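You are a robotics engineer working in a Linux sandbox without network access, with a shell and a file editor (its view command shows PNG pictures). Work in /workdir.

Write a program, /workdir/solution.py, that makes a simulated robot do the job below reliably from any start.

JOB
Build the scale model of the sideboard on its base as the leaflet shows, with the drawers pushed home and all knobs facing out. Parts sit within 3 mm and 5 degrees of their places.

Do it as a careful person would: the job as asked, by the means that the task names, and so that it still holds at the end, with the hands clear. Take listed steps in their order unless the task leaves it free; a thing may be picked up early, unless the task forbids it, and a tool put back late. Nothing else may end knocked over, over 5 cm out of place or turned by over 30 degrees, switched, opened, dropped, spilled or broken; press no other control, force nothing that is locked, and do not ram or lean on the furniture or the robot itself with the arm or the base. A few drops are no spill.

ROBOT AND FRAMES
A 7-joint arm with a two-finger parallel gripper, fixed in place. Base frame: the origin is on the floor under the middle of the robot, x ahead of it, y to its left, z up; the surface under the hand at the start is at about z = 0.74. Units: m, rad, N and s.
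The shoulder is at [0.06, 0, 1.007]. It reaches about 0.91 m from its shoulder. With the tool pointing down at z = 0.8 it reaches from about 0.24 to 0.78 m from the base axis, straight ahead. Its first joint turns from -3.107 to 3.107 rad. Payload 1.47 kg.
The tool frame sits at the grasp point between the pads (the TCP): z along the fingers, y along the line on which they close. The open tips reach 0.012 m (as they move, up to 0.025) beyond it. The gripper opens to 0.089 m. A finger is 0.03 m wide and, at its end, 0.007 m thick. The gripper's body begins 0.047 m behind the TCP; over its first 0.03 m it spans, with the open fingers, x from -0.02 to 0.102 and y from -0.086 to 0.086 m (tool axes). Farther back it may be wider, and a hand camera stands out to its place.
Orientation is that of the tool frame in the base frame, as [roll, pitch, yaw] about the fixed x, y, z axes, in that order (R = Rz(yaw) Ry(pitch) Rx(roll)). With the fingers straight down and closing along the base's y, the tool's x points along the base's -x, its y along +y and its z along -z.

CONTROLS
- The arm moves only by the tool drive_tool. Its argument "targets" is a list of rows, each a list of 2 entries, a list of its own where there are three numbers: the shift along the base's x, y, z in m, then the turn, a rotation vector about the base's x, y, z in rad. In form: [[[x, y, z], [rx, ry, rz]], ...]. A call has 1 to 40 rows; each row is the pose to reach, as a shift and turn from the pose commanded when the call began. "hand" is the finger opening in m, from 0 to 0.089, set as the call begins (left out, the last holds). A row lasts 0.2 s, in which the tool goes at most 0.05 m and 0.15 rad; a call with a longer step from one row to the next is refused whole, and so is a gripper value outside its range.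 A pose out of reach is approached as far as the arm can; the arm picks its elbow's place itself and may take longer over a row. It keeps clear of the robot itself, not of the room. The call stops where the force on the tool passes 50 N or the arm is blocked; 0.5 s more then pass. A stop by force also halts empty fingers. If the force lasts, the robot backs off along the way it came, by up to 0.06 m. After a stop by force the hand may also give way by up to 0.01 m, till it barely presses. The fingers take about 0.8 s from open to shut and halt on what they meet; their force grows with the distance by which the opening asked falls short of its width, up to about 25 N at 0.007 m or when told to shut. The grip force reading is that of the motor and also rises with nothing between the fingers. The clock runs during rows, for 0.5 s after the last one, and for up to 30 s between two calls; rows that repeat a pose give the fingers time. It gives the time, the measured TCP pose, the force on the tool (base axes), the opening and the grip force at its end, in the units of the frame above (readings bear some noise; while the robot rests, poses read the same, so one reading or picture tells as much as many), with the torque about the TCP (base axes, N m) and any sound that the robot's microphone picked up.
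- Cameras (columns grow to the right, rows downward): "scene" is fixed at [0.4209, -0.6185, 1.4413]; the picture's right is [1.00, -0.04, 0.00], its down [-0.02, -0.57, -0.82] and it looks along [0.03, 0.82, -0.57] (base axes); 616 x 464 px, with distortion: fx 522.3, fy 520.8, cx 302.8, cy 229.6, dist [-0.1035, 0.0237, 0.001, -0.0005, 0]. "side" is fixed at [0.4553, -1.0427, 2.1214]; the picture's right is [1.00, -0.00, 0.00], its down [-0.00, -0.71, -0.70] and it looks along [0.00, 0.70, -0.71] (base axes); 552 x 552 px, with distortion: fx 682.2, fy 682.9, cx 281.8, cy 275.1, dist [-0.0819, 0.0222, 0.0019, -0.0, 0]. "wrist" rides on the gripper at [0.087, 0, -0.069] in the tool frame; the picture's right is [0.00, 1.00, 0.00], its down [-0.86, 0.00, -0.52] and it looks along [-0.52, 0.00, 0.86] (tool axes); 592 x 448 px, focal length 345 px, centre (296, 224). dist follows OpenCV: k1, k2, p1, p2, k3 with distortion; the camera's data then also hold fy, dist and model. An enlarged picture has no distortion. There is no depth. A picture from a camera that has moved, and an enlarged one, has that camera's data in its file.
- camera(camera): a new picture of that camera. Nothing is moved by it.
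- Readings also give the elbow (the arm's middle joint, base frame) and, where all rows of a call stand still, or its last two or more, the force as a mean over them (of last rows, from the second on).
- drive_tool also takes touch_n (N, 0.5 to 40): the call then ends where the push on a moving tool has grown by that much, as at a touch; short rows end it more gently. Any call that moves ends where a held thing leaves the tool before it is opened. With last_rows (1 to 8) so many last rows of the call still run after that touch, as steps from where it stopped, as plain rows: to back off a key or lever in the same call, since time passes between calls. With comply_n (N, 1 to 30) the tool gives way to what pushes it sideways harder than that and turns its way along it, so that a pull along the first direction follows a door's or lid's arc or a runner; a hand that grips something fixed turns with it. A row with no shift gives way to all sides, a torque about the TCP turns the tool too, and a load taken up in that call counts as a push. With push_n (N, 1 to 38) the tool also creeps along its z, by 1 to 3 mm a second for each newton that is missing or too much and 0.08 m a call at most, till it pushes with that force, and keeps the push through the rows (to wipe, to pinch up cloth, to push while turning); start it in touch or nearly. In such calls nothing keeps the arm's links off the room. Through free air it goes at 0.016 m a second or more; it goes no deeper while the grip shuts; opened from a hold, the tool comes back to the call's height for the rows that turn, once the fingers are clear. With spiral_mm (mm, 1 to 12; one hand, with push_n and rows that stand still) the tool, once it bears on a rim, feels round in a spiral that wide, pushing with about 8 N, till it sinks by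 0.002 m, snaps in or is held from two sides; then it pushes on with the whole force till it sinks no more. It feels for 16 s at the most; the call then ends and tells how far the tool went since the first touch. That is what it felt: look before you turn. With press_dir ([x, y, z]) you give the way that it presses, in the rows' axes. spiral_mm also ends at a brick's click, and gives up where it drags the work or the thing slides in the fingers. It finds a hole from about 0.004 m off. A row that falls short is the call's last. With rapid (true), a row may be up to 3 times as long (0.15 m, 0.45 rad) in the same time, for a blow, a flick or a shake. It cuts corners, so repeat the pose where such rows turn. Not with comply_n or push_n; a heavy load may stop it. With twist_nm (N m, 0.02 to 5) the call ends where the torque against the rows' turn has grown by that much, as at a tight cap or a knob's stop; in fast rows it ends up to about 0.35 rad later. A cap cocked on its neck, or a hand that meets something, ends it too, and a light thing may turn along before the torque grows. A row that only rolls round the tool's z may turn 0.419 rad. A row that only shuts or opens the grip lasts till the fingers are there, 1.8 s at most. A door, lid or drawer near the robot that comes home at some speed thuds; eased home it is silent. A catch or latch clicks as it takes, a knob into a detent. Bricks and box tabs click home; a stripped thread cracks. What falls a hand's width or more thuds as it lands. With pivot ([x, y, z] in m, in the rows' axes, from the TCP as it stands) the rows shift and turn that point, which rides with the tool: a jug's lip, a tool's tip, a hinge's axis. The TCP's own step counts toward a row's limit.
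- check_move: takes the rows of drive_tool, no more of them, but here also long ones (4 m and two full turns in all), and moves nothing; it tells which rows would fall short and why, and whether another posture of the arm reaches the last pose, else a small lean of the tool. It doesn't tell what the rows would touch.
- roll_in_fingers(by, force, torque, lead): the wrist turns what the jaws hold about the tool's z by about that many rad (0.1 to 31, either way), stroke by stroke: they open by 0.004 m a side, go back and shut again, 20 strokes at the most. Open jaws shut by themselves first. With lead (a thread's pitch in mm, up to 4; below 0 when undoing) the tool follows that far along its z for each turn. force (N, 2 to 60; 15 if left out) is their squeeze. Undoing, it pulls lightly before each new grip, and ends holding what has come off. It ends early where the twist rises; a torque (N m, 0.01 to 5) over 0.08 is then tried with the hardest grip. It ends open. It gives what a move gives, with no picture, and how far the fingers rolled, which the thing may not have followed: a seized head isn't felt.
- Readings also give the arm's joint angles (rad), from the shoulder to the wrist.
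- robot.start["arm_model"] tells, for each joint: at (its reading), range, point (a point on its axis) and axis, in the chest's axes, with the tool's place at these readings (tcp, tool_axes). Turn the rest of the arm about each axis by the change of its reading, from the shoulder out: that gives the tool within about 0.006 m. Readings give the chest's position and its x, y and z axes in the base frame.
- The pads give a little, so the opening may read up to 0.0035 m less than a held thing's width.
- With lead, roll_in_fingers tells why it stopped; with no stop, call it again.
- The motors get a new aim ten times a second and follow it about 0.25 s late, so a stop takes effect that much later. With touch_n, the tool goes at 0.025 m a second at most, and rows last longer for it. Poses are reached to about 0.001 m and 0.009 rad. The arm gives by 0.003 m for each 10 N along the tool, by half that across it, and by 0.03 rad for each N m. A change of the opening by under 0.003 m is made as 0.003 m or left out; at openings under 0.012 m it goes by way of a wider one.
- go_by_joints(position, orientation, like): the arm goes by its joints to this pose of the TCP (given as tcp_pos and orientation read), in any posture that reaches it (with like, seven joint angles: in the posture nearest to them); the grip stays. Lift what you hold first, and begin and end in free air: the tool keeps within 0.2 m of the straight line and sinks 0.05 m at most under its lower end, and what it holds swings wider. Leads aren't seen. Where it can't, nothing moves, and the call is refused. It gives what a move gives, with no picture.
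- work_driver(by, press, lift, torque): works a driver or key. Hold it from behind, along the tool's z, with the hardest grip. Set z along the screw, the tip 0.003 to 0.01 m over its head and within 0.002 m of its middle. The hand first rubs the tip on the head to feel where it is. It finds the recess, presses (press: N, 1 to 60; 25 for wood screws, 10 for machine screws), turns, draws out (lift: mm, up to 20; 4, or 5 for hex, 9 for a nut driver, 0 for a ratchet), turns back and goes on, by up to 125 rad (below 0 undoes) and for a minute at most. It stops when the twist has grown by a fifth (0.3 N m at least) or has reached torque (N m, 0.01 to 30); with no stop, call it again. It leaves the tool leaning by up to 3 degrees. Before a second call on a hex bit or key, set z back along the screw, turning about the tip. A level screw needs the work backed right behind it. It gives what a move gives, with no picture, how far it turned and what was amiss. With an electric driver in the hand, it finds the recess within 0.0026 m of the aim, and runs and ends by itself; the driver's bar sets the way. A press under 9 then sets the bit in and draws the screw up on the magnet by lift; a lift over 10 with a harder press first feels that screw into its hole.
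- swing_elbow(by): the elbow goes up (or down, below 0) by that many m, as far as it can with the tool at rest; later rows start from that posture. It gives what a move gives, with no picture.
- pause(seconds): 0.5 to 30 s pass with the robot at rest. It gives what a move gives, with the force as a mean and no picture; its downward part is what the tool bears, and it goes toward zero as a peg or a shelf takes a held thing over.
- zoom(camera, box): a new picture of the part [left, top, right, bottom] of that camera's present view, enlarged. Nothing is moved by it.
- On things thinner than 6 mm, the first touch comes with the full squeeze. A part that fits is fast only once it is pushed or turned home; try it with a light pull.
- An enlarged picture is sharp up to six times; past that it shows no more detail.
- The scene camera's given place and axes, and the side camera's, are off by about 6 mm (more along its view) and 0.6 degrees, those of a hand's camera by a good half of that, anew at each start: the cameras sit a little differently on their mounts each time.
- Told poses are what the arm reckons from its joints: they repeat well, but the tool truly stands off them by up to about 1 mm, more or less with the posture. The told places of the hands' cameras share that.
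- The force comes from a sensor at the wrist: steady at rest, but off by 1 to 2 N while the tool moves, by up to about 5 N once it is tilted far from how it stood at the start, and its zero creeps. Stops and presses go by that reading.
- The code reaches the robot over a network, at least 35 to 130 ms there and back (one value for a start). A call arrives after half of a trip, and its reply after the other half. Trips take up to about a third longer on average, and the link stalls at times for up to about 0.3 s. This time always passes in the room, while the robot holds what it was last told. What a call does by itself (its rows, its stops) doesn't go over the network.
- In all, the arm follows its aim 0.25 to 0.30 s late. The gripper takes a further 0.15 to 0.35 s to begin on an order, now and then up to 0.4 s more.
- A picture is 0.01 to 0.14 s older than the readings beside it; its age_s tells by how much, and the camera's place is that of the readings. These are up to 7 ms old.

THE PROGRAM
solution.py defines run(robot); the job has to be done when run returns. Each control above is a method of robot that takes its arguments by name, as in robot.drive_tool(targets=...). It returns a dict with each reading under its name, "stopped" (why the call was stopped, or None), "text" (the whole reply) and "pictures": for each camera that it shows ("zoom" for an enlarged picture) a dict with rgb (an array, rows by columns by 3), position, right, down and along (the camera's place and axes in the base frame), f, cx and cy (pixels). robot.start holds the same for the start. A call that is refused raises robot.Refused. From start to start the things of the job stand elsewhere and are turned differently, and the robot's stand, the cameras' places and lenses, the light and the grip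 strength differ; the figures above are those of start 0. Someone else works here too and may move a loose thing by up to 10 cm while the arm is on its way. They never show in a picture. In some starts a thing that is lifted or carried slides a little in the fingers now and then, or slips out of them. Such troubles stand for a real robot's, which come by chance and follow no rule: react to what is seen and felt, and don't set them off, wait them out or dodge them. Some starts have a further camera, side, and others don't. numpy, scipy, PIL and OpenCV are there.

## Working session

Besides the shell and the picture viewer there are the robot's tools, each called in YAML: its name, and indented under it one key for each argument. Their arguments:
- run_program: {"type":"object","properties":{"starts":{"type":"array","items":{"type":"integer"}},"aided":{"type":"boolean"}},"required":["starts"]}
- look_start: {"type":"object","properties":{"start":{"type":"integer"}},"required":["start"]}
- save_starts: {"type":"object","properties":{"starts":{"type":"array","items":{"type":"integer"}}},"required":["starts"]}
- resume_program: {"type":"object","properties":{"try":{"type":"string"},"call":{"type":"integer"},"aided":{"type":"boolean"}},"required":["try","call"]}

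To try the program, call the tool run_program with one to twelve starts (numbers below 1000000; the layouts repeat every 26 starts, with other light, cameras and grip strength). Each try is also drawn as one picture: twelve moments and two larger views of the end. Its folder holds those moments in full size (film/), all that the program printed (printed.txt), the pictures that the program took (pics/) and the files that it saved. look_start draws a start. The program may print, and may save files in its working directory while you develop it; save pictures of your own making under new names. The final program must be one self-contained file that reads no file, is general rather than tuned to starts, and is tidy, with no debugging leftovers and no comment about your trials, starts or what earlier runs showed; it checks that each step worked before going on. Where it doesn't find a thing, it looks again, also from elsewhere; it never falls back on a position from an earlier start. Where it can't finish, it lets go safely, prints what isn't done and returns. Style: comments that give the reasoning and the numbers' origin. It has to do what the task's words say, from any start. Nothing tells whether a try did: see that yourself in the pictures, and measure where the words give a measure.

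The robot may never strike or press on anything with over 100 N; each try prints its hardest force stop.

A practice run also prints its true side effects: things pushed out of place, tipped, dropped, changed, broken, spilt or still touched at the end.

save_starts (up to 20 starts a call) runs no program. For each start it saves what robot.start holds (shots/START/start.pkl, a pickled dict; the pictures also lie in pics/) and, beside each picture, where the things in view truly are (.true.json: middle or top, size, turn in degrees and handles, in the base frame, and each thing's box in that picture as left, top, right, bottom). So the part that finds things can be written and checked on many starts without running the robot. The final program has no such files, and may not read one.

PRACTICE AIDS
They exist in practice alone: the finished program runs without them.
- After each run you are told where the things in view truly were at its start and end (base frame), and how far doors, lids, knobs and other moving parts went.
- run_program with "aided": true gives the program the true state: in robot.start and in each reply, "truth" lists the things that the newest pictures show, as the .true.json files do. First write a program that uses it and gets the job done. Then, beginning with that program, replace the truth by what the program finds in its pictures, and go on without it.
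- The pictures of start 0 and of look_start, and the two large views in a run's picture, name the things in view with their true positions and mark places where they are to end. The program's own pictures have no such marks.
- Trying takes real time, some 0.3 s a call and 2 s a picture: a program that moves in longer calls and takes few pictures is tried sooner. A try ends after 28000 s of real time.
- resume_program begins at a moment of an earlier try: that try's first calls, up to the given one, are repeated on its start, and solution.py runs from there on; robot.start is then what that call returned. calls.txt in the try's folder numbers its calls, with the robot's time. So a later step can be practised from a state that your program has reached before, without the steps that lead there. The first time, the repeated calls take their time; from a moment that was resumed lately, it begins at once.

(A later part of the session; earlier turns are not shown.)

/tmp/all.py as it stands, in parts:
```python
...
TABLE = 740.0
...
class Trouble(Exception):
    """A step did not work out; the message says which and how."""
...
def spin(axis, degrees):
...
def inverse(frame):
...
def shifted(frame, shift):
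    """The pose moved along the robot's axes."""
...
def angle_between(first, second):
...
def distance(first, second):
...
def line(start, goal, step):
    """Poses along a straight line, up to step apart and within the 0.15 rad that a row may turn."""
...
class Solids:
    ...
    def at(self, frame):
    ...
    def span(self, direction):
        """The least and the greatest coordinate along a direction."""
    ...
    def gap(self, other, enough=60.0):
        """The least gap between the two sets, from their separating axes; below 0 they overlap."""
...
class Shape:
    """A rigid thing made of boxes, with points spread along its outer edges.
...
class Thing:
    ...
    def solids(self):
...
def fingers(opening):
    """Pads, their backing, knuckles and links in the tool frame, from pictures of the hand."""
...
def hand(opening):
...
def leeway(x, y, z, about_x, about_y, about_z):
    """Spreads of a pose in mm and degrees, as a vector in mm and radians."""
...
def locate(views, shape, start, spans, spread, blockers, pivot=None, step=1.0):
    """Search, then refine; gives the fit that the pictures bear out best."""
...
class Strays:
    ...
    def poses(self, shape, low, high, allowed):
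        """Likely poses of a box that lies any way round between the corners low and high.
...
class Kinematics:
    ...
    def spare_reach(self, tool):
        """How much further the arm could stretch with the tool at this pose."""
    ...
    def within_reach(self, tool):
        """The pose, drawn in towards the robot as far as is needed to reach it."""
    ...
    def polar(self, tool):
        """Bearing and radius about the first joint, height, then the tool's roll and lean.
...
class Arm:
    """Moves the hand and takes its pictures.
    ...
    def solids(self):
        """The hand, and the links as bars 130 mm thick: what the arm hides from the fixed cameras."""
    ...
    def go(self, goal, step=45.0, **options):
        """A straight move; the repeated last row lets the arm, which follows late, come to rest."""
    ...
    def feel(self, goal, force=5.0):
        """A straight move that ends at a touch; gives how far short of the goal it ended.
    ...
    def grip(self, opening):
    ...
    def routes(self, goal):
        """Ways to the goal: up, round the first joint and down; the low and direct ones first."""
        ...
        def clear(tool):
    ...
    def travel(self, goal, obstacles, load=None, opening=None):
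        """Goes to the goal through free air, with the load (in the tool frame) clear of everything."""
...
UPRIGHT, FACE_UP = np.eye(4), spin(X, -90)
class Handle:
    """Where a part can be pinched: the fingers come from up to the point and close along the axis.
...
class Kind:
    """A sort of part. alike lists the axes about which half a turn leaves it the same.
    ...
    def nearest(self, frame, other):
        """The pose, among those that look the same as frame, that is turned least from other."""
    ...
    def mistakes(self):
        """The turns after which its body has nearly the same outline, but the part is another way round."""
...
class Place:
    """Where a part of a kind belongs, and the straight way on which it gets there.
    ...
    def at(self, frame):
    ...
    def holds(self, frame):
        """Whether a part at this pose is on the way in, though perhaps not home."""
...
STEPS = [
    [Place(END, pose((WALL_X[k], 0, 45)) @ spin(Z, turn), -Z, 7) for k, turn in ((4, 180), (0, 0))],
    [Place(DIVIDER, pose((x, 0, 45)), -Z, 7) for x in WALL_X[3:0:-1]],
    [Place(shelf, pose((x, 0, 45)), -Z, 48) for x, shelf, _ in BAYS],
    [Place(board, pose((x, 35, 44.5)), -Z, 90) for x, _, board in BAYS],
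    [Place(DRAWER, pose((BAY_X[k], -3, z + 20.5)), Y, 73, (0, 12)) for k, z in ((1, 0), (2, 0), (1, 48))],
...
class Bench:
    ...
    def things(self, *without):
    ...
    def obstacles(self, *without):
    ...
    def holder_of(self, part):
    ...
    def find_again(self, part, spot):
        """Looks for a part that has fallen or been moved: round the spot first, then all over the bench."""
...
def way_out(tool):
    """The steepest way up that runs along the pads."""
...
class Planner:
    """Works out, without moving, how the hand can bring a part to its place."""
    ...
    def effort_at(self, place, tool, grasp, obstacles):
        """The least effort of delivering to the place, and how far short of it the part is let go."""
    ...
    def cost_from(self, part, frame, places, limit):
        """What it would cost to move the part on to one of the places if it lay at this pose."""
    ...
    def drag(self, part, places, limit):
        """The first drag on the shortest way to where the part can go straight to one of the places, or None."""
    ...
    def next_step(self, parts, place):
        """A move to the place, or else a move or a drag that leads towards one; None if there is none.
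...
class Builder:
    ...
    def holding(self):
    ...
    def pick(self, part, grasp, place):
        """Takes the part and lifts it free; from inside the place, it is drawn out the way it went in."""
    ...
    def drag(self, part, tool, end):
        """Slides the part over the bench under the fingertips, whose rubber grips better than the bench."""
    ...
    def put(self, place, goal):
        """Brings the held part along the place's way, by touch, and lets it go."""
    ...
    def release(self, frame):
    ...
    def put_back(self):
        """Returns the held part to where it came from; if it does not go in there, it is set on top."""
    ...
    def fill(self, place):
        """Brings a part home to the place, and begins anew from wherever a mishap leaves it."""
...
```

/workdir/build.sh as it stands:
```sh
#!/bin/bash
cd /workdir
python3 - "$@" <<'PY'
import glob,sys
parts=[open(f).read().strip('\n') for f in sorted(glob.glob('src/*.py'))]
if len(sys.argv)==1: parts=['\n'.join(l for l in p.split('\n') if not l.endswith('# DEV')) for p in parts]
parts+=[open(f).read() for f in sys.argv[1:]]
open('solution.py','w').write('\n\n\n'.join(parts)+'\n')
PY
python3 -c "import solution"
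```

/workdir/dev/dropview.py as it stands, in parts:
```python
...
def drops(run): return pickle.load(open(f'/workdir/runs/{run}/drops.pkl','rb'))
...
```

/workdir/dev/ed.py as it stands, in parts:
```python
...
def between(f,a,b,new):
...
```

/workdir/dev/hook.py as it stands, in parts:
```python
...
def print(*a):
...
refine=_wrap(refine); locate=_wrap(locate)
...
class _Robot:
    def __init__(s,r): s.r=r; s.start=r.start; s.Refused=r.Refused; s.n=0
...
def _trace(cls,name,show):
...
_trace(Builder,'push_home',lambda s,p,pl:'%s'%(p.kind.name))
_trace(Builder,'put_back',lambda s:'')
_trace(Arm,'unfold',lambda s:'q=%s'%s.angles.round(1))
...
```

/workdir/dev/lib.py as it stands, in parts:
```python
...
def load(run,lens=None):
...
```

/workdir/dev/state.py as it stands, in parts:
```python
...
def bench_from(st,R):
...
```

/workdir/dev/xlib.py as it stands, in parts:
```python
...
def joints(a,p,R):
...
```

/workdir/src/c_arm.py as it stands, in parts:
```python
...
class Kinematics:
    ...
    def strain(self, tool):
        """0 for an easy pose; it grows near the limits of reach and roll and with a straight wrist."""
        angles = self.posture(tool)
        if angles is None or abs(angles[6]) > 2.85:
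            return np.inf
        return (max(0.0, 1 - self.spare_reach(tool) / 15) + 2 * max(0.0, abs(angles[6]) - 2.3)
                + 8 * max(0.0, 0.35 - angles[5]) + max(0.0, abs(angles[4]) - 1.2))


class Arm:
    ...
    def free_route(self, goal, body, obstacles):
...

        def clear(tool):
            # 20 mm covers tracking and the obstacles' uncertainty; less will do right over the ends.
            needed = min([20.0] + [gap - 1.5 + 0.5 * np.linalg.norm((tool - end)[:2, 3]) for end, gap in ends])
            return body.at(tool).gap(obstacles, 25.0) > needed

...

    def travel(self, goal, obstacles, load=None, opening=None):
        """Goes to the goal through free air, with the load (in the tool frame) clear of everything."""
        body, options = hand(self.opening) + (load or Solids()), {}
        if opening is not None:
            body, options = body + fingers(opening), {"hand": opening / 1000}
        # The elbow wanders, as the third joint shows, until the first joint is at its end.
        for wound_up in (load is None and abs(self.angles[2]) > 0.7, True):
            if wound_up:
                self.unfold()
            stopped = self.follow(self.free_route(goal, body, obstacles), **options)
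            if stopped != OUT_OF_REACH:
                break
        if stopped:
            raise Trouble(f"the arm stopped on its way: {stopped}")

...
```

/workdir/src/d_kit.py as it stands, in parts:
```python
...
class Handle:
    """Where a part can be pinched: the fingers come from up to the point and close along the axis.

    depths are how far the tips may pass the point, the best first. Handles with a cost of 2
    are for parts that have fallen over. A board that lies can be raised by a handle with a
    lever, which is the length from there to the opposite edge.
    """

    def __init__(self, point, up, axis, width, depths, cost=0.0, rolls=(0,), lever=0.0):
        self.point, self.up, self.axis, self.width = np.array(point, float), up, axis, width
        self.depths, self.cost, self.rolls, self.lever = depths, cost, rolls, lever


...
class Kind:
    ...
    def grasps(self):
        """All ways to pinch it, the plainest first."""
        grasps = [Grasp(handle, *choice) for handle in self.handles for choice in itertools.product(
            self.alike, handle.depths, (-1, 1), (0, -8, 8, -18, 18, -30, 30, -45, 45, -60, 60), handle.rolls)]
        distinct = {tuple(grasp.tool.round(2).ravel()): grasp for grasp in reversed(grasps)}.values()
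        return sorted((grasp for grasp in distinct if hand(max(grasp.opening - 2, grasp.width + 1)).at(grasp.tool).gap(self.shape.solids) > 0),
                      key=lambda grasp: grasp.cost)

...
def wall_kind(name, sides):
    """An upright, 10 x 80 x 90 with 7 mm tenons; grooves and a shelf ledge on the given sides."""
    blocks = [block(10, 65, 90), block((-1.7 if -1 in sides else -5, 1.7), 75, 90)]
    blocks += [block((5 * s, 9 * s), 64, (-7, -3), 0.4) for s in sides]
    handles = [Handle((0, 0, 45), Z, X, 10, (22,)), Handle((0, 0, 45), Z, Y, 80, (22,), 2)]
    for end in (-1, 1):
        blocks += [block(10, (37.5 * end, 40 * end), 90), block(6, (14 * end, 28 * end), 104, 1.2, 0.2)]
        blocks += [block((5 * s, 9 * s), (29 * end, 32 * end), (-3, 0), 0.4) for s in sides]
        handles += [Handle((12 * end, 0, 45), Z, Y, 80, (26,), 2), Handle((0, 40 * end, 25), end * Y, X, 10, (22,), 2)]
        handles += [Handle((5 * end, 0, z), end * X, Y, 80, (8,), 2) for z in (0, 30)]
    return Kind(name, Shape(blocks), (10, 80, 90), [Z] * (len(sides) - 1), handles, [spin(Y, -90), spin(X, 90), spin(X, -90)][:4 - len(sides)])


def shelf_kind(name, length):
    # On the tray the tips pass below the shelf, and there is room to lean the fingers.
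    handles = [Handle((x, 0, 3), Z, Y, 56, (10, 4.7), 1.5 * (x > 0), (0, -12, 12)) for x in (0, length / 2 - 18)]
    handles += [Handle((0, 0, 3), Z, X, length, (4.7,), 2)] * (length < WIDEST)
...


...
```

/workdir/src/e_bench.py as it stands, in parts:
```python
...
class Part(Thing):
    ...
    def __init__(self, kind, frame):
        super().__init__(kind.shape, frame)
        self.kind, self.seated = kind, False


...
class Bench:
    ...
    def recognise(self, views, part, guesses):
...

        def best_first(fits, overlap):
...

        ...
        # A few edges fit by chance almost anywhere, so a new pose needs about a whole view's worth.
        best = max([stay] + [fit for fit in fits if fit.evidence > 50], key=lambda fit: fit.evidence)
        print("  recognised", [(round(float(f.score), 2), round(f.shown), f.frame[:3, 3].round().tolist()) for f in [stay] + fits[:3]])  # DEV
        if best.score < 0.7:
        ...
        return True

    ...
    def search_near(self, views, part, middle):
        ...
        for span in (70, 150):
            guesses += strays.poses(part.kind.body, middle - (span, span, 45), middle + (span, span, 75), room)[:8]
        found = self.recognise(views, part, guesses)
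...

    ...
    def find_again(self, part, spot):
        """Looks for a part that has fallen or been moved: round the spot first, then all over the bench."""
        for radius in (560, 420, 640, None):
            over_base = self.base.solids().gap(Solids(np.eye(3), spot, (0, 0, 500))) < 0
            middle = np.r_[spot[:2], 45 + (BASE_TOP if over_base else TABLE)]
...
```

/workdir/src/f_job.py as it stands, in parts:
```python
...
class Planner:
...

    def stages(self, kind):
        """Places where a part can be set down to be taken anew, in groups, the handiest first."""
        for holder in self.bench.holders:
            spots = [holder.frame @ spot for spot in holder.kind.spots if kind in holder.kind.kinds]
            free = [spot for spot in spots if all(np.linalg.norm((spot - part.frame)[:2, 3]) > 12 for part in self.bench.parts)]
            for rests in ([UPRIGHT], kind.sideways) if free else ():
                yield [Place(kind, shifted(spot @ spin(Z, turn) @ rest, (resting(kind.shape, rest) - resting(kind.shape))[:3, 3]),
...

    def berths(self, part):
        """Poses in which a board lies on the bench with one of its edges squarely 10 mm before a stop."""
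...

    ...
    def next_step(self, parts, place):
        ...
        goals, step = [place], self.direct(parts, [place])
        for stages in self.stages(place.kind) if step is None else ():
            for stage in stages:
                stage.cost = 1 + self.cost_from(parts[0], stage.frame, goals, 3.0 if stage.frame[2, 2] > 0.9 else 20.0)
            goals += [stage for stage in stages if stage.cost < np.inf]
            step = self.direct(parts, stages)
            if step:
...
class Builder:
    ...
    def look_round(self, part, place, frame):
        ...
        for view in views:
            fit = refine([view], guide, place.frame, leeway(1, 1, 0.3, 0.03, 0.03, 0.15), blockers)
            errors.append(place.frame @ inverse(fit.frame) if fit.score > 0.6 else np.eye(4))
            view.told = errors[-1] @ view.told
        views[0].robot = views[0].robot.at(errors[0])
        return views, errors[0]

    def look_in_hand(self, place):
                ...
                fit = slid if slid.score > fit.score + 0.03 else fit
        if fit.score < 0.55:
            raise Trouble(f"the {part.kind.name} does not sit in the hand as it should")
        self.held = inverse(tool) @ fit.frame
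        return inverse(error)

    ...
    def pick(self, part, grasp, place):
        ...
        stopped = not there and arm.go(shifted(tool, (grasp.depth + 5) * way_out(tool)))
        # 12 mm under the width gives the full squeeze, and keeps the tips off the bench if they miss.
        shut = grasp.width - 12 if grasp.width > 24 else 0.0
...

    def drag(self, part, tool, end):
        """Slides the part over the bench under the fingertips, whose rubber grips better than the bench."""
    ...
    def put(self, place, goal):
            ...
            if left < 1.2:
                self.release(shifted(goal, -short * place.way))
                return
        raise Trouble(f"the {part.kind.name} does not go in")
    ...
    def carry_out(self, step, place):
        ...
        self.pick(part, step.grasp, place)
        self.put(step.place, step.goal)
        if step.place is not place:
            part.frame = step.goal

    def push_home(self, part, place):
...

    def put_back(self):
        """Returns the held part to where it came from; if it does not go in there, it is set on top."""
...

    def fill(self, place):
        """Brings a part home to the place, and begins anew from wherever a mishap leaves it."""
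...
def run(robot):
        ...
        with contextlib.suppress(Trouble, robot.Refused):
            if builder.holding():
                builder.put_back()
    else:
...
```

```bash
cd /workdir && cat > /tmp/t.py <<'EOF'
from dev.t_plan2 import *
np.set_printoptions(precision=2,suppress=True,linewidth=200)
run='028_start62'
R=pickle.load(open(f'runs/{run}/rec.pkl','rb')); d=drops(run)[-1]; b=bench_from(d['state'],R); part=b.parts[d['part']]
pl=Planner(b.arm.joints,b)
place=next(q for q in (p.at(b.base.frame) for st in STEPS for p in st if p.kind is part.kind) if not any(o.seated and distance(o.frame,q.frame)<3 for o in b.parts))
s=pl.next_step([part],place); held=inverse(s.grasp.closed)
arm=Arm.__new__(Arm); arm.joints=b.arm.joints; arm.aim=shifted(part.frame@s.grasp.tool,20*Z)
goal=shifted(s.goal@inverse(held),-(place.stroke+25)*place.way)
body=hand(56)+part.shape.solids.at(held); obs=b.obstacles(part)
print(arm.joints.polar(arm.aim),arm.joints.polar(goal),body.at(arm.aim).gap(obs),body.at(goal).gap(obs),arm.joints.spare_reach(goal))
for k,path in enumerate(arm.routes(goal)):
    if k in (0,5,20): print([round(body.at(t).gap(obs,25.)) for t in path]); print([round(np.linalg.norm((t-arm.aim)[:2,3])) for t in path])
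for t in b.things(part):
    g=body.at(arm.aim).gap(t.solids())
    if g<30: print(getattr(getattr(t,'kind',None),'name','fix'),g)
EOF
dev/py /tmp/t.py; sed -n 784,792p runs/028_start62/log.txt | cut -c1-200; grep -n "find_again\|search_near" runs/028_start6[23]/log.txt | sed -n '1,4p' | cut -c1-220;  grep "find_again\|search_near\|recognised" runs/028_start63/log.txt | sed -n '4,14p' | cut -c1-200
```

```text
[ 67.06 675.61 786.35   3.54  -0.95   8.45] [ 61.72 566.41 912.52  73.28  -7.64   2.29] 7.840711838566051 17.999999999999943 124.64968388798184
[8, 9, 7, 18, 18, 18, 18, 17, 18, 18, 18, 18, 18, 18, 18, 18, 18]
[0, 0, 3, 14, 14, 13, 25, 38, 50, 62, 75, 87, 99, 111, 123, 123, 123]
[8, 9, 9, 9, 25, 25, 25, 25, 25, 25, 25, 25, 25, 25, 25, 25, 25, 25, 25, 25, 25, 25, 25, 25, 25, 18, 18, 18]
[0, 0, 0, 8, 19, 19, 39, 78, 117, 156, 156, 156, 156, 156, 157, 158, 159, 160, 162, 163, 165, 165, 144, 123, 123, 123, 123, 123]
[8, 9, 7, 15, 25, 25, 25, 25, 25, 25, 25, 25, 25, 25, 25, 25, 25, 25, 25, 25, 25, 25, 25, 25, 25, 25, 25, 25, 25, 18, 18, 18]
[0, 0, 3, 11, 24, 38, 57, 57, 57, 78, 117, 156, 156, 156, 156, 156, 157, 158, 159, 160, 162, 163, 165, 165, 144, 123, 123, 123, 123, 123, 123, 123]
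fix 7.840711838566051
fix 24.05112729521739
tray 12.822413699202457
end 9.474520250781278
  recognised [(0.3, 447, [182.0, 776.0, 762.0]), (0.93, 325, [320.0, 620.0, 744.0]), (0.92, 324, [320.0, 620.0, 744.0]), (0.92, 325, [320.0, 620.0, 744.0])]
  search_near pics [411, 412, 413, 414, 415, 416, 417, 418, 419, 420] True (320.2 619.9 744.1 | -1.0 0.7 69.0) cpu=574
    #444 come_over locate WIDE_SHELF pics [421] score 0.87 shown 43 d=(1.4 -0.0 -0.1 | 0.0 -0.2 0.5)
pick call 1073 t=1959 cpu=574: wide shelf at (320.7 621.2 743.9 | -0.9 0.6 69.5) tilt 1 cost 1.40 w 56 d 5 tool [ 67. 672. 766.   2.  -1.   9.]
      call 1076 t=1964 drive_tool stopped: stopped in row 11: the force on the tool changed by as much as was asked; the commanded pose now lies on the row's line, as far along as the tool got F=[-0.1
put call 1079 t=1971 cpu=574: (-123.0 0.0 45.0 | -0.0 -0.0 0.0) w=56.0 q=[ 1.2  1.2 -0.1  0.8  0.1  1.4 -0.1]
Trying again: there is no free way for the hand.
put_back call 1081 t=1975 cpu=574: 
put call 1081 t=1975 cpu=574: (-213.5 80.8 -28.5 | -1.2 0.3 114.5) w=56.0 q=[ 1.2  1.1 -0.1  0.7  0.1  1.4 -0.1]
runs/028_start62/log.txt:21:find_again call 65 t=171 cpu=57: end at (89.2 502.2 800.5 | 2.9 -1.7 118.8) spot [278. 477. 929.]
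runs/028_start62/log.txt:24:  search_near pics [30, 31, 32, 33, 34, 35, 36, 37, 38, 39] False (89.2 502.2 800.5 | 2.9 -1.7 118.8) cpu=105
runs/028_start62/log.txt:35:  search_near pics [53, 54, 55, 56, 57, 58, 59, 60, 61, 62] False (89.1 502.1 800.1 | 3.1 -1.9 118.8) cpu=165
runs/028_start62/log.txt:46:  search_near pics [76, 77, 78, 79, 80, 81, 82, 83, 84, 85] True (224.3 350.8 755.5 | 53.4 -78.3 53.2) cpu=222
find_again call 117 t=267 cpu=114: end at (350.1 314.6 800.1 | -2.3 -2.0 -95.9) spot [483.  74. 889.]
  recognised [(0.21, 459, [350.0, 315.0, 801.0]), (0.47, 356, [513.0, 311.0, 745.0]), (0.45, 298, [513.0, 315.0, 745.0]), (0.26, 228, [511.0, 312.0, 748.0])]
  search_near pics [51, 52, 53, 54, 55, 56, 57, 58, 59, 60] False (350.1 314.6 800.1 | -2.3 -2.0 -95.9) cpu=162
  recognised [(0.27, 434, [350.0, 316.0, 800.0]), (0.57, 567, [482.0, 129.0, 756.0]), (0.56, 273, [482.0, 129.0, 750.0]), (0.56, 273, [482.0, 129.0, 750.0])]
  recognised [(0.21, 1081, [350.0, 314.0, 800.0]), (0.51, 87, [418.0, 594.0, 784.0]), (0.51, 87, [418.0, 594.0, 784.0]), (0.35, 194, [420.0, 596.0, 783.0])]
  search_near pics [74, 75, 76, 77, 78, 79, 80, 81, 82, 83] False (350.2 314.6 800.2 | -2.2 -2.1 -95.9) cpu=217
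  recognised [(0.24, 852, [351.0, 314.0, 800.0]), (0.49, 941, [338.0, 586.0, 750.0]), (0.49, 941, [338.0, 586.0, 750.0]), (0.42, 959, [340.0, 583.0, 753.0])]
  recognised [(0.22, 1153, [351.0, 314.0, 800.0]), (0.87, 1179, [484.0, 131.0, 772.0]), (0.79, 1163, [484.0, 131.0, 772.0]), (0.85, 808, [484.0, 131.0, 772.0])]
  search_near pics [97, 98, 99, 100, 101, 102, 103, 104, 105, 106] True (484.0 131.1 771.9 | -72.0 -72.1 -67.6) cpu=267
find_again call 255 t=567 cpu=269: divider at (335.8 175.2 800.4 | 0.2 0.2 84.2) spot [457.  18. 950.]
  recognised [(0.2, 1164, [336.0, 175.0, 800.0]), (0.92, 1926, [386.0, -61.0, 760.0]), (0.92, 1926, [386.0, -61.0, 760.0]), (0.83, 1935, [386.0, -61.0, 760.0])]
```

```bash
cd /workdir && cat > /tmp/e.py <<'EOF'
from dev.ed import *
# arm
sub(C,'''        if angles is None or abs(angles[6]) > 2.85:
            return np.inf''','''        # The arm turns its wrist over rather than bend it backwards, and may then run into a joint's end.
        if angles is None or abs(angles[6]) > 2.85 or angles[5] < 0.1:
            return np.inf''')
between(C,"        def clear(tool):","    def travel(",'''        def clear(tool, margin):
            needed = min([margin] + [gap - 1.5 + 0.5 * np.linalg.norm((tool - end)[:2, 3]) for end, gap in ends])
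            return body.at(tool).gap(obstacles, 25.0) > needed

        # 20 mm covers tracking and the obstacles' uncertainty; less has to do right over the ends and in tight spots.
        for margin in (20.0, 6.0, 0.0):
            for path in self.routes(goal):
                if all(clear(tool, margin) for start, end in itertools.pairwise(path) for tool in line(start, end, 22.0)):
                    return path[1:]
        raise Trouble("there is no free way for the hand")

''')
# kit
sub(D,'''    depths are how far the tips may pass the point, the best first. Handles with a cost of 2
    are for parts that have fallen over.''','''    depths are how far the tips may pass the point, the best first. Handles with a cost of 2 or
    more are for parts that have fallen over.''')
sub(D,'''    def __init__(self, point, up, axis, width, depths, cost=0.0, rolls=(0,), lever=0.0):
        self.point, self.up, self.axis, self.width = np.array(point, float), up, axis, width
        self.depths, self.cost, self.rolls, self.lever = depths, cost, rolls, lever
''','''    def __init__(self, point, up, axis, width, depths, cost=0.0, rolls=(0,), lever=0.0, steepest=60):
        self.point, self.up, self.axis, self.width = np.array(point, float), up, axis, width
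        self.depths, self.cost, self.rolls, self.lever = depths, cost, rolls, lever
        self.pitches = [pitch for pitch in (0, -8, 8, -18, 18, -30, 30, -45, 45, -60, 60) if abs(pitch) <= steepest]
''')
sub(D,"(-1, 1), (0, -8, 8, -18, 18, -30, 30, -45, 45, -60, 60), handle.rolls)]","(-1, 1), handle.pitches, handle.rolls)]")
between(D,"    return Kind(name, Shape(blocks), (10, 80, 90)","def shelf_kind",'''    # Where the open hand has no room, a lying upright is fetched by its ledge, or else by a tenon.
    handles += [Handle((9, 0, -5), X, Z, 4, (3.2,), 3, steepest=8)]
    handles += [Handle((-3, y, z), -X, Y, 14, (6.5,), 5, steepest=0) for y in (-21, 21) for z in (-61.5, 61.5) if len(sides) < 2]
    # On its ledge it lies with its top down by 4.8 degrees.
    rests = [spin(Y, 94.8), spin(X, 90)] + [spin(Y, -90), spin(X, -90)] * (len(sides) < 2)
    return Kind(name, Shape(blocks), (10, 80, 90), [Z] * (len(sides) - 1), handles, sorted(rests, key=lambda rest: abs(rest[2, 1])))


''')
sub(E_,"self.kind, self.seated = kind, False","self.kind, self.seated, self.strayed = kind, False, False")
sub(E_,"strays.poses(part.kind.body, middle - (span, span, 45), middle + (span, span, 75), room)","strays.poses(part.kind.body, np.r_[middle[:2] - span, TABLE], middle + (span, span, 75), room)")
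sub(E_,'''        best = max([stay] + [fit for fit in fits if fit.evidence > 50], key=lambda fit: fit.evidence)''','''        # Where its other ways round look the same, it keeps the one it had.
        best = max([stay] + [fit for fit in fits if fit.evidence > 50], key=lambda fit: fit.evidence + 30 * (fit is stay))''')
sub(E_,'''then all over the bench."""
''','''then all over the bench."""
        part.strayed = True
''')
# planner
sub(F,'''    def stages(self, kind):
        """Places where a part can be set down to be taken anew, in groups, the handiest first."""
        for holder in self.bench.holders:
            spots = [holder.frame @ spot for spot in holder.kind.spots if kind in holder.kind.kinds]
            free = [spot for spot in spots if all(np.linalg.norm((spot - part.frame)[:2, 3]) > 12 for part in self.bench.parts)]
''','''    def spots(self, part):
        """Places where a part can be set down, in groups, the handiest first."""
        kind, others = part.kind, [other.frame for other in self.bench.parts if other is not part]
        for holder in self.bench.holders:
            spots = [holder.frame @ spot for spot in holder.kind.spots if kind in holder.kind.kinds]
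            free = [spot for spot in spots if all(np.linalg.norm((spot - other)[:2, 3]) > 12 for other in others)]
''')
sub(F,'''    def berths(self, part):''','''    def stages(self, part, place):
        """Those of the spots from which the part can get on to the place, by way of the handier ones if need be."""
        goals = [place]
        for spots in self.spots(part):
            for spot in spots:
                spot.cost = 1 + self.cost_from(part, spot.frame, goals, 3.0 if spot.frame[2, 2] > 0.9 else 20.0)
            stages = [spot for spot in spots if spot.cost < np.inf]
            goals += stages
            yield stages

    def way_down(self, part, grasp, held, place):
        """The stage at which a part that is held so is best set down, and its pose there; or None."""
        obstacles = self.bench.obstacles(part)
        for stages in self.stages(part, place):
            options = [(stage, stage.frame @ turn) for stage in stages for turn in part.kind.alike]
            costs = [stage.cost + self.effort_at(stage, goal @ inverse(held), grasp, obstacles)[0] for stage, goal in options]
            if min(costs, default=np.inf) < np.inf:
                return options[np.argmin(costs)]
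        return None

    def berths(self, part):''')
sub(F,'''        for stages in self.stages(place.kind) if step is None else ():
            for stage in stages:
                stage.cost = 1 + self.cost_from(parts[0], stage.frame, goals, 3.0 if stage.frame[2, 2] > 0.9 else 20.0)
            goals += [stage for stage in stages if stage.cost < np.inf]
''','''        for stages in self.stages(parts[0], place) if step is None else ():
            goals += stages
''')
# builder
sub(F,'''            fit = refine([view], guide, place.frame, leeway(1, 1, 0.3, 0.03, 0.03, 0.15), blockers)
''','''            fit = refine([view], guide, place.frame, leeway(1, 1, 0.3, 0.03, 0.03, 0.15), blockers)
            if place.holder and fit.score < 0.8:
                # A holder is loose, and gives way by some mm when a board is raised against it.
                moved = locate([view], guide, place.frame, leeway(10, 10, 0, 0, 0, 4), leeway(2, 2, 0.3, 0.03, 0.03, 1), blockers)
                fit = moved if moved.score > fit.score + 0.1 else fit
''')
sub(F,'''        if fit.score < 0.55:
            raise Trouble(f"the {part.kind.name} does not sit in the hand as it should")
        self.held = inverse(tool) @ fit.frame
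''','''        # What tells its ways round apart may have been hidden while it lay. Chance gives a wrong way up to 10 more.
        for turn in part.kind.mistakes() if part.strayed else ():
            other = refine(views, part.shape, fit.frame @ turn, 3 * spread, others, pivot, (5, 2, 1, 0.6))
            if other.evidence > max(fit.evidence, 20) + 20 and angle_between(part.kind.nearest(turn, UPRIGHT), UPRIGHT) > 1:
                self.held, self.origin.frame = inverse(tool) @ other.frame, self.origin.frame @ turn
                raise Trouble(f"the {part.kind.name} is another way round than it seemed")
        if fit.score < 0.55:
            raise Trouble(f"the {part.kind.name} does not sit in the hand as it should")
        self.held = inverse(tool) @ fit.frame
''')
between(F,"        # 12 mm under the width gives","    def drag(self, part, tool, end)",'''        floor = fingers(grasp.width + 5).at(shifted(tool, -2.5 * Z)).gap(self.bench.obstacles()) < 0
        if floor and grasp.depth < 6 and not stopped:
            # The tips ride over a thin edge's chamfer unless they are pressed down beside it; 2.5 mm gives 8 N.
            arm.grip(grasp.width + 5)
            arm.feel(shifted(tool, -4 * Z), 3.0)
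            arm.go(shifted(arm.aim, -2.5 * Z))
        elif stopped or not there and arm.feel(tool) > 1.0:
            raise Trouble(f"the fingers met something on their way to the {part.kind.name}")
        # 12 mm under the width gives the full squeeze, and keeps the tips off the bench if they miss.
        arm.grip(grasp.width - 12 if grasp.width > 24 else 0.0)
        self.part, self.grasp, self.held = part, grasp, inverse(grasp.closed)
        if not self.holding():
            raise Trouble(f"the fingers did not close on the {part.kind.name}")
        if place.holds(part.frame):
            stuck = arm.feel(shifted(tool, -(place.stroke + 5) * place.way), 8.0)
        else:
            self.origin = Place(part.kind, part.frame, -Z, 18, holder=self.bench.holder_of(part))
            stuck = arm.go(shifted(tool, 20 * Z), 10.0)
        if stuck:
            self.release(arm.at @ self.held)
            raise Trouble(f"the {part.kind.name} did not come free")
        arm.aim = arm.at

''')
between(F,"    def put_back(self):","    def fill(",'''    def set_down(self, place):
        """Gets the held part out of the hand; gives whether it now stands at a known spot."""
        arm, part = self.arm, self.part
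        stuck = place.holds(arm.at @ self.held) and arm.feel(shifted(arm.aim, -place.way * place.stroke), 8.0) > 5
        if not stuck:
            # From another spot the next try is not the same as the one that failed.
            stage = self.planner.way_down(part, self.grasp, self.held, place)
            for spot, goal in filter(None, (stage, (self.origin, self.origin.frame))):
                with contextlib.suppress(Trouble):
                    if self.holding():
                        self.put(spot, goal)
                        return True
            # It goes in nowhere, so it is lowered onto whatever is at the spot that it came from.
            with contextlib.suppress(Trouble):
                if self.holding():
                    tool = self.origin.frame @ inverse(self.held)
                    arm.travel(shifted(tool, 50 * Z), self.bench.obstacles(part), part.shape.solids.at(self.held))
            if self.holding():
                arm.feel(shifted(arm.aim, (TABLE - 3 - part.shape.solids.at(arm.aim @ self.held).span(Z)[0]) * Z))
        if self.holding():
            self.release(arm.at @ self.held)
        return False

    def recover(self, part, place):
        """Frees the hand and finds out where the part is now."""
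        arm = self.arm
        if self.holding() and self.set_down(place):
            return
        spot = (arm.at @ self.held if self.part else part.frame)[:3, 3]
        self.part = None
        arm.go(arm.joints.within_reach(shifted(arm.aim, 40 * way_out(arm.aim))), 15.0)
        self.bench.find_again(part, spot)

''')
sub(F,'''                self.release(shifted(goal, -short * place.way))
                return''','''                self.release(goal if place.cost else shifted(goal, -short * place.way))
                return''')
sub(F,'''        self.put(step.place, step.goal)
        if step.place is not place:
            part.frame = step.goal
''','''        self.put(step.place, step.goal)
''')
sub(F,'''            if builder.holding():
                builder.put_back()''','''            if builder.holding():
                builder.set_down(builder.origin)''')
sub('dev/hook.py',"_trace(Builder,'put_back',lambda s:'')","_trace(Builder,'set_down',lambda s,p:'')")
EOF
PYTHONPATH=. python3 /tmp/e.py; sed -i 's/put_back/set_down/g' dev/brief.sh; ./build.sh; dev/py -m dev.t_case 028_start63 028_start52:3,-1 028_start62:2,-1
```

```text
028_start63:-1 divider z757 up [-0.97  0.05  0.23]: lying d3 c3.4 15>9 5s | stage d8 c3.5 35>60 0s | place d22 c0.0 0>0 0s
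028_start52:3 end z763 up [-0.88  0.47  0.  ]: lying d6 c5.0 28>5 4s | stage d8 c5.0 65>30 0s | place d22 c0.0 0>0 0s
028_start52:-1 end z759 up [-0.95 -0.32  0.02]: lying d8 c2.0 19>5 4s | stage d8 c5.0 65>30 0s | place d22 c0.0 0>0 0s
028_start62:2 end z756 up [ 1. -0. -0.]: lying d8 c2.0 0>0 4s | place d8 c3.5 30>60 0s
028_start62:-1 wide shelf z744 up [0.02 0.01 1.  ]: place d5 c1.4 9>8 0s
```

```bash
cd /workdir && echo "_SEED=1; _ROWS=13; _LAST='shelf'; _ODDS=dict(end=1,divider=0.7,shelf=0.5)" > dev/cfg.py && ./build.sh dev/hook.py dev/cfg.py dev/drop.py; cat > dev/b.sh <<'EOF'
#!/bin/bash
# digest of the fills that had trouble
for r in "$@"; do echo "== $r"; /workdir/dev/brief.sh $r 9000 'TRY|Stopped|raise_b|pick.*pick' | sed -E 's/; left [0-9.-]+ push \[[^]]*\]//g; s/ call [0-9]+ t=[0-9]+ text: heard: [a-z, ]+;//g; s/ text: out of reach, approached as far as the arm can: row [0-9]+ \(row [0-9]+://g; s/ \(1 is at the shoulder\)[^)]*\)//g; s/ at its end//g;s/TRY: dropped.;//g; s/ Not in place.*//; s/can be taken so that it goes in its place/../g; s/(found@[0-9]+ False)[^;]*/\1/g; s/(found@[0-9]+) True ([0-9-]+)\.[0-9] ([0-9-]+)\.[0-9] ([0-9-]+)\.[0-9] /\1 \2 \3 \4/g; s/;put; left/ left/g; s/ cost / c/g; s/ proud [0-9.-]+//g; s/pick@[0-9]+ tilt [0-9]+ c[0-9.]+ w [0-9]+ d [0-9]+;DROP [a-z ]+ ([0-9]+) [0-9]+/DROP \1/g' | cut -c1-${W:-600}; done
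EOF
chmod +x dev/b.sh
```

```text
(no output)
```

run_program:
  starts: [52,56,60,62,63]

```text
start 52: the program ran to its end; ended at 2610 s after 1634 calls; force stops 0; side effects: none; picture: runs/029_start52/film.png
truly, at the start (base frame, m): model end middle [-0.001, 0.512, 0.8], turned -50.0 degrees; model divider middle [-0.03, 0.547, 0.8], turned -50.0 degrees; model divider middle [0.029, 0.476, 0.8], turned -50.0 degrees; model divider middle [0.089, 0.406, 0.8], turned -50.0 degrees; model end middle [0.059, 0.441, 0.8], turned 130.0 degrees; wide model shelf middle [0.105, 0.662, 0.761], turned -65.0 degrees; wide model backboard middle [0.622, 0.127, 0.793], turned -47.0 degrees; narrow model shelf middle [0.151, 0.563, 0.761], turned -65.0 degrees; narrow model backboard middle [0.566, 0.076, 0.793], turned -47.0 degrees; narrow model shelf middle [0.238, 0.603, 0.761], turned -65.0 degrees; narrow model backboard middle [0.594, 0.101, 0.793], turned -47.0 degrees; wide model shelf middle [0.192, 0.702, 0.761], turned -65.0 degrees; wide model backboard middle [0.65, 0.153, 0.793], turned -47.0 degrees; model drawer middle [0.705, -0.038, 0.76], turned -101.0 degrees; model drawer middle [0.824, 0.173, 0.76], turned 14.0 degrees; model drawer middle [0.609, 0.307, 0.76], turned 51.0 degrees
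truly, at the end (base frame, m): model end middle [0.535, 0.221, 0.817], turned 135.0 degrees; model divider middle [0.363, 0.394, 0.817], turned -45.0 degrees; model divider middle [0.414, 0.343, 0.817], turned -45.0 degrees; model divider middle [0.464, 0.292, 0.817], turned -45.0 degrees; model end middle [0.292, 0.465, 0.817], turned -45.0 degrees; wide model shelf middle [0.5, 0.256, 0.817], turned -45.0 degrees; wide model backboard middle [0.622, 0.127, 0.793], turned -47.0 degrees; narrow model shelf middle [0.388, 0.368, 0.817], turned -45.0 degrees; narrow model backboard middle [0.566, 0.076, 0.793], turned -47.0 degrees; narrow model shelf middle [0.44, 0.319, 0.818], turned 135.0 degrees; narrow model backboard middle [0.594, 0.101, 0.793], turned -47.0 degrees; wide model shelf middle [0.105, 0.662, 0.761], turned 115.0 degrees; wide model backboard middle [0.65, 0.153, 0.793], turned -47.0 degrees; model drawer middle [0.705, -0.038, 0.76], turned -101.0 degrees; model drawer middle [0.824, 0.173, 0.76], turned 14.0 degrees; model drawer middle [0.609, 0.307, 0.76], turned 51.0 degrees
Stopped: the wide shelf does not go in. Not in place: wide shelf, narrow shelf, wide backb
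end t=2610 cpu=696

start 56: the program ran to its end; ended at 1044 s after 425 calls; force stops 0; side effects: none; picture: runs/029_start56/film.png
truly, at the start (base frame, m): model end middle [0.127, 0.43, 0.8], turned -40.0 degrees; model divider middle [0.092, 0.459, 0.8], turned -40.0 degrees; model divider middle [0.163, 0.4, 0.8], turned -40.0 degrees; model divider middle [0.233, 0.341, 0.8], turned -40.0 degrees; model end middle [0.198, 0.37, 0.8], turned 140.0 degrees; wide model shelf middle [0.263, 0.561, 0.761], turned -38.0 degrees; wide model backboard middle [0.723, 0.036, 0.793], turned -42.0 degrees; narrow model shelf middle [0.349, 0.494, 0.761], turned -38.0 degrees; narrow model backboard middle [0.672, -0.021, 0.793], turned -42.0 degrees; narrow model shelf middle [0.408, 0.57, 0.761], turned -38.0 degrees; narrow model backboard middle [0.698, 0.007, 0.793], turned -42.0 degrees; wide model shelf middle [0.323, 0.637, 0.761], turned -38.0 degrees; wide model backboard middle [0.748, 0.064, 0.793], turned -42.0 degrees; model drawer middle [0.845, -0.051, 0.76], turned 55.0 degrees; model drawer middle [0.713, -0.213, 0.76], turned -38.0 degrees; model drawer middle [0.755, 0.207, 0.76], turned 167.0 degrees
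truly, at the end (base frame, m): model end middle [0.398, 0.359, 0.817], turned -45.0 degrees; model divider middle [0.092, 0.459, 0.8], turned -40.0 degrees; model divider middle [0.163, 0.4, 0.8], turned -40.0 degrees; model divider middle [0.233, 0.341, 0.8], turned -40.0 degrees; model end middle [0.454, 0.293, 0.779], turned 159.0 degrees; wide model shelf middle [0.263, 0.561, 0.761], turned -38.0 degrees; wide model backboard middle [0.723, 0.036, 0.793], turned -42.0 degrees; narrow model shelf middle [0.349, 0.494, 0.761], turned -38.0 degrees; narrow model backboard middle [0.672, -0.021, 0.793], turned -42.0 degrees; narrow model shelf middle [0.408, 0.57, 0.761], turned -38.0 degrees; narrow model backboard middle [0.698, 0.007, 0.793], turned -42.0 degrees; wide model shelf middle [0.323, 0.637, 0.761], turned -38.0 degrees; wide model backboard middle [0.748, 0.064, 0.793], turned -42.0 degrees; model drawer middle [0.845, -0.051, 0.76], turned 55.0 degrees; model drawer middle [0.713, -0.213, 0.76], turned -38.0 degrees; model drawer middle [0.755, 0.207, 0.76], turned 167.0 degrees
Stopped: the end is lost. Not in place: end, divider, divider, divider, wide shelf, wide s
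end t=1044 cpu=546

start 60: the program ran to its end; ended at 1000 s after 529 calls; force stops 0; side effects: none; picture: runs/029_start60/film.png
truly, at the start (base frame, m): model end middle [0.089, 0.427, 0.8], turned -39.0 degrees; model divider middle [0.054, 0.455, 0.8], turned -39.0 degrees; model divider middle [0.126, 0.398, 0.8], turned -39.0 degrees; model divider middle [0.197, 0.34, 0.8], turned -39.0 degrees; model end middle [0.162, 0.369, 0.8], turned 141.0 degrees; wide model shelf middle [0.218, 0.552, 0.761], turned -17.0 degrees; wide model backboard middle [0.711, 0.104, 0.793], turned -50.0 degrees; narrow model shelf middle [0.322, 0.52, 0.761], turned -17.0 degrees; narrow model backboard middle [0.653, 0.055, 0.793], turned -50.0 degrees; narrow model shelf middle [0.349, 0.612, 0.761], turned -17.0 degrees; narrow model backboard middle [0.682, 0.079, 0.793], turned -50.0 degrees; wide model shelf middle [0.245, 0.644, 0.761], turned -17.0 degrees; wide model backboard middle [0.74, 0.129, 0.793], turned -50.0 degrees; model drawer middle [0.838, -0.148, 0.76], turned -49.0 degrees; model drawer middle [0.654, -0.128, 0.76], turned -53.0 degrees; model drawer middle [0.919, 0.13, 0.76], turned -98.0 degrees
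truly, at the end (base frame, m): model end middle [0.363, 0.394, 0.817], turned -45.0 degrees; model divider middle [0.536, 0.221, 0.817], turned -45.0 degrees; model divider middle [0.485, 0.272, 0.817], turned 135.0 degrees; model divider middle [0.434, 0.323, 0.817], turned -45.0 degrees; model end middle [0.606, 0.151, 0.817], turned 135.0 degrees; wide model shelf middle [0.397, 0.359, 0.817], turned -45.0 degrees; wide model backboard middle [0.711, 0.104, 0.793], turned -50.0 degrees; narrow model shelf middle [0.459, 0.298, 0.817], turned -45.0 degrees; narrow model backboard middle [0.653, 0.055, 0.793], turned -50.0 degrees; narrow model shelf middle [0.511, 0.247, 0.817], turned -45.0 degrees; narrow model backboard middle [0.682, 0.079, 0.793], turned -50.0 degrees; wide model shelf middle [0.572, 0.185, 0.817], turned -45.0 degrees; wide model backboard middle [0.74, 0.129, 0.793], turned -50.0 degrees; model drawer middle [0.838, -0.148, 0.76], turned -49.0 degrees; model drawer middle [0.654, -0.128, 0.76], turned -53.0 degrees; model drawer middle [0.919, 0.13, 0.76], turned -98.0 degrees
Stopped: enough. Not in place: narrow shelf, wide backboard, wide backboard, narrow backbo
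end t=1000 cpu=351

start 62: the program ran to its end; ended at 566 s after 209 calls; force stops 0; side effects: none; picture: runs/029_start62/film.png
truly, at the start (base frame, m): model end middle [0.043, 0.585, 0.8], turned -61.0 degrees; model divider middle [0.021, 0.625, 0.8], turned -61.0 degrees; model divider middle [0.065, 0.545, 0.8], turned -61.0 degrees; model divider middle [0.11, 0.464, 0.8], turned -61.0 degrees; model end middle [0.088, 0.504, 0.8], turned 119.0 degrees; wide model shelf middle [0.118, 0.705, 0.761], turned -41.0 degrees; wide model backboard middle [0.613, 0.155, 0.793], turned -56.0 degrees; narrow model shelf middle [0.2, 0.633, 0.761], turned -41.0 degrees; narrow model backboard middle [0.55, 0.112, 0.793], turned -56.0 degrees; narrow model shelf middle [0.263, 0.705, 0.761], turned -41.0 degrees; narrow model backboard middle [0.582, 0.133, 0.793], turned -56.0 degrees; wide model shelf middle [0.181, 0.777, 0.761], turned -41.0 degrees; wide model backboard middle [0.644, 0.176, 0.793], turned -56.0 degrees; model drawer middle [0.698, -0.002, 0.76], turned 132.0 degrees; model drawer middle [0.79, 0.084, 0.76], turned 44.0 degrees; model drawer middle [0.801, 0.342, 0.76], turned -92.0 degrees
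truly, at the end (base frame, m): model end middle [0.292, 0.536, 0.817], turned -45.0 degrees; model divider middle [0.021, 0.625, 0.8], turned -61.0 degrees; model divider middle [0.065, 0.544, 0.8], turned -61.0 degrees; model divider middle [0.111, 0.458, 0.8], turned -61.0 degrees; model end middle [0.188, 0.501, 0.757], turned -154.0 degrees; wide model shelf middle [0.118, 0.705, 0.761], turned -41.0 degrees; wide model backboard middle [0.613, 0.155, 0.793], turned -56.0 degrees; narrow model shelf middle [0.2, 0.633, 0.761], turned -41.0 degrees; narrow model backboard middle [0.55, 0.112, 0.793], turned -56.0 degrees; narrow model shelf middle [0.263, 0.705, 0.761], turned -41.0 degrees; narrow model backboard middle [0.582, 0.133, 0.793], turned -56.0 degrees; wide model shelf middle [0.181, 0.777, 0.761], turned -41.0 degrees; wide model backboard middle [0.644, 0.176, 0.793], turned -56.0 degrees; model drawer middle [0.698, -0.002, 0.76], turned 132.0 degrees; model drawer middle [0.79, 0.084, 0.76], turned 44.0 degrees; model drawer middle [0.801, 0.342, 0.76], turned -92.0 degrees
Stopped: no end can be taken so that it goes in its place. Not in place: end, divider, div
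end t=566 cpu=412

start 63: the program ran to its end; ended at 1545 s after 755 calls; force stops 0; side effects: none; picture: runs/029_start63/film.png
truly, at the start (base frame, m): model end middle [0.351, 0.313, 0.8], turned -96.0 degrees; model divider middle [0.356, 0.359, 0.8], turned -96.0 degrees; model divider middle [0.347, 0.267, 0.8], turned -96.0 degrees; model divider middle [0.337, 0.176, 0.8], turned -96.0 degrees; model end middle [0.342, 0.221, 0.8], turned 84.0 degrees; wide model shelf middle [0.493, 0.305, 0.761], turned -84.0 degrees; wide model backboard middle [0.446, -0.392, 0.793], turned -100.0 degrees; narrow model shelf middle [0.504, 0.197, 0.761], turned -84.0 degrees; narrow model backboard middle [0.371, -0.379, 0.793], turned -100.0 degrees; narrow model shelf middle [0.599, 0.207, 0.761], turned -84.0 degrees; narrow model backboard middle [0.408, -0.386, 0.793], turned -100.0 degrees; wide model shelf middle [0.588, 0.315, 0.761], turned -84.0 degrees; wide model backboard middle [0.483, -0.399, 0.793], turned -100.0 degrees; model drawer middle [0.586, -0.626, 0.76], turned -90.0 degrees; model drawer middle [0.411, -0.53, 0.76], turned 103.0 degrees; model drawer middle [0.645, -0.507, 0.76], turned -78.0 degrees
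truly, at the end (base frame, m): model end middle [0.485, -0.272, 0.817], turned 90.0 degrees; model divider middle [0.485, -0.028, 0.817], turned -90.0 degrees; model divider middle [0.485, -0.1, 0.817], turned -90.0 degrees; model divider middle [0.485, -0.172, 0.817], turned -90.0 degrees; model end middle [0.485, 0.072, 0.817], turned -90.0 degrees; wide model shelf middle [0.485, 0.023, 0.817], turned -90.0 degrees; wide model backboard middle [0.446, -0.392, 0.793], turned -100.0 degrees; narrow model shelf middle [0.485, -0.064, 0.817], turned -90.0 degrees; narrow model backboard middle [0.371, -0.379, 0.793], turned -100.0 degrees; narrow model shelf middle [0.485, -0.137, 0.817], turned -90.0 degrees; narrow model backboard middle [0.408, -0.386, 0.793], turned -100.0 degrees; wide model shelf middle [0.485, -0.223, 0.817], turned 90.0 degrees; wide model backboard middle [0.483, -0.399, 0.793], turned -100.0 degrees; model drawer middle [0.586, -0.626, 0.76], turned -90.0 degrees; model drawer middle [0.411, -0.53, 0.76], turned 103.0 degrees; model drawer middle [0.645, -0.507, 0.76], turned -78.0 degrees
Stopped: enough. Not in place: narrow shelf, wide backboard, wide backboard, narrow backbo
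end t=1545 cpu=696
```

```bash
cd /workdir; dev/b.sh 029_start{52,56,60,62,63}
```

```text
== 029_start52
;[55] end:;DROP 5; found@30 155 506 759;DROP 7; found@41 59 528 780;pick@110 tilt 90 c2.40 w 10 d 22 left 0.4;pick@130 tilt 90 c1.50 w 10 d 22 left 0.3;seat 0.2 0.93/419
[151] end:;pick@154 tilt 94 c2.40 w 80 d 8 left 0.3;TRY: the end is not where it was.; found@76 668 -152 749;pick@195 tilt 85 c3.50 w 80 d 8 left 0.2;seat 0.1 0.79/279
[216] divider:;DROP 1; found@97 98 394 804;pick@245 tilt 23 c0.00 w 10 d 22 left -0.0;seat 0.1 0.92/530
[309] wide shelf:;pick@311 tilt 1 c0.00 w 56 d 10 left 9.6; left 10.1; left 9.6; left 9.2; left 9.9; left 10.0;TRY: the wide shelf does not go in.;set_down@366  left 0.0;pick@381 tilt 0 c0.00 w 56 d 10 left 9.2; left 9.6; left 9.0; left 8.9; left 9.1; left 9.5;TRY: the wide shelf does not go in.;set_down@459  left -3.5;pick@474 tilt 0 c0.00 w 56 d 10 left 9.7; left 9.7; left 8.7; left 8.4; left 9.4; left 8.0;TRY: the wide shelf does not go in.;set_down@553  left -3.5;pick@568 tilt 0 c0.00 w 56 d 10 left 9.1; left 8.5; left 8.9; left 8.7; left 8.6; left 9.7;TRY: the wide shelf does not go in.;s
[777] narrow shelf:;TRY: the narrow shelf is not where it was.; found@315 139 592 761;pick@801 tilt 0 c0.00 w 56 d 10 left 0.1;seat 0.4 0.97/45;seat 0.4 0.99/105
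[825] narrow shelf:;DROP 6; found@339 300 545 743;pick@854 tilt 0 c1.90 w 56 d 5;put;TRY: the part slipped out of the fingers.; found@356 False; found@379 490 590 744;TRY: no narrow shelf ...; found@389 490 590 743;TRY: no narrow shelf ...; found@399 490 590 743
[974] wide shelf:;DROP 11; found@410 313 665 743;pick@1003 tilt 180 c1.00 w 56 d 5;TRY: the part slipped out of the fingers.; found@421 314 663 743;pick@1031 tilt 180 c1.00 w 56 d 5 left 8.9; left 9.1; left 9.8; left 9.4; left 8.4; left 3.4;TRY: the wide shelf does not go in.;set_down@1127 ;put; found@459 257 536 753;drag@1148 wide shelf by [ -0. -29. -0.] turn 0;TRY: the wide shelf is not where it was.; found@471 257 535 753;drag@1175 wide shelf by [ -0. -30. 0.] turn 0;drag@1183 wide shelf by [-18. -20. -0.] turn 1;pick@1191 tilt 0 c2.50 w 56 d 5 left 5.4;TRY: the wide shelf has slid too far
== 029_start56
;[52] end:;DROP 10; found@30 False; found@53 False; found@76 False; found@99 False
[217] end:;DROP 3; found@110 126 429 800;pick@245 tilt 0 c0.00 w 10 d 22 left -0.1;seat 0.3 0.94/362
[265] end:;TRY: no end ...; found@130 False; found@153 False; found@176 False; found@199 False;Stopped: the end is lost.
== 029_start60
;[56] end:;DROP 10; found@30 432 297 777;pick@85 tilt 90 c3.50 w 80 d 8 left 0.7;seat 0.1 0.91/465
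[105] end:;DROP 11; found@51 481 381 764;pick@134 tilt 77 c3.50 w 80 d 8;put;TRY: the end is another way round than it seemed.;set_down@143  left -0.2;pick@158 tilt 95 c3.50 w 80 d 8 left 0.2;seat 0.2 0.95/444
[178] divider:;DROP 9; found@82 297 407 759;pick@206 tilt 72 c2.00 w 80 d 8 left 0.4;pick@225 tilt 95 c3.50 w 80 d 8 left 0.0;seat 0.1 0.93/603
[246] divider:;DROP 6; found@110 310 473 761;pick@274 tilt 90 c3.40 w 4 d 3 left 0.4;pick@294 tilt 95 c3.50 w 80 d 8 left -3.5;pick@315 tilt 0 c0.00 w 10 d 22 left 0.2;seat 0.2 0.89/481
[357] wide shelf:;DROP 2; found@155 217 550 761;pick@386 tilt 0 c0.00 w 56 d 10 left 0.0;seat 0.4 0.86/57
[406] wide shelf:;DROP 5; found@176 306 609 766;pick@435 tilt 7 c1.40 w 56 d 5 left 0.1;seat 0.6 0.85/65
[499] narrow shelf:;pick@502 tilt 0 c0.00 w 56 d 10 left 0.1;seat 0.3 0.94/24;seat 0.2 0.95/117;Stopped: enough.
== 029_start62
;[55] end:;DROP 7; found@30 189 501 759;DROP 9; found@41 223 524 760;TRY: no end ...; found@51 223 524 760;TRY: no end ...; found@61 223 524 760
[170] end:;TRY: no end ...; found@81 189 501 759;TRY: no end ...; found@91 189 501 759;Stopped: no end ...
== 029_start63
;[52] end:;DROP 10; found@30 False; found@53 False; found@76 False; found@99 False
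[215] end:;DROP 11; found@110 475 -12 777;pick@245 tilt 90 c3.50 w 80 d 8 left 5.5; left -0.1;seat 0.1 0.88/401
[279] end:;TRY: the end is not where it was.; found@134 False; found@157 False; found@180 483 130 771;pick@389 tilt 94 c3.50 w 80 d 8 left -0.3;seat 0.2 0.88/183
[413] divider:;DROP 9; found@201 456 -43 780;pick@444 tilt 95 c3.50 w 80 d 8 left -0.3;seat 0.2 0.88/201
[464] divider:;DROP 6; found@222 548 123 772;pick@492 tilt 94 c3.00 w 4 d 3 left -0.0;pick@515 tilt 95 c5.00 w 80 d 8 left 0.0;seat 0.3 0.92/280
[559] wide shelf:;DROP 2; found@260 490 305 761;pick@588 tilt 0 c0.00 w 56 d 10 left 1.2;seat 0.7 0.90/69
[608] wide shelf:;DROP 5; found@281 643 249 755;drag@639 wide shelf by [30. 1. 0.] turn 0;pick@647 tilt 0 c2.90 w 56 d 5 left 0.3;seat 0.2 0.84/66
[693] narrow shelf:;pick@697 tilt 1 c1.40 w 56 d 5;put;TRY: the part slipped out of the fingers.; found@315 688 217 743;pick@724 tilt 0 c1.00 w 56 d 5 left -0.3;seat 0.5 0.90/39;seat 0.5 0.88/70;Stopped: enough.
```

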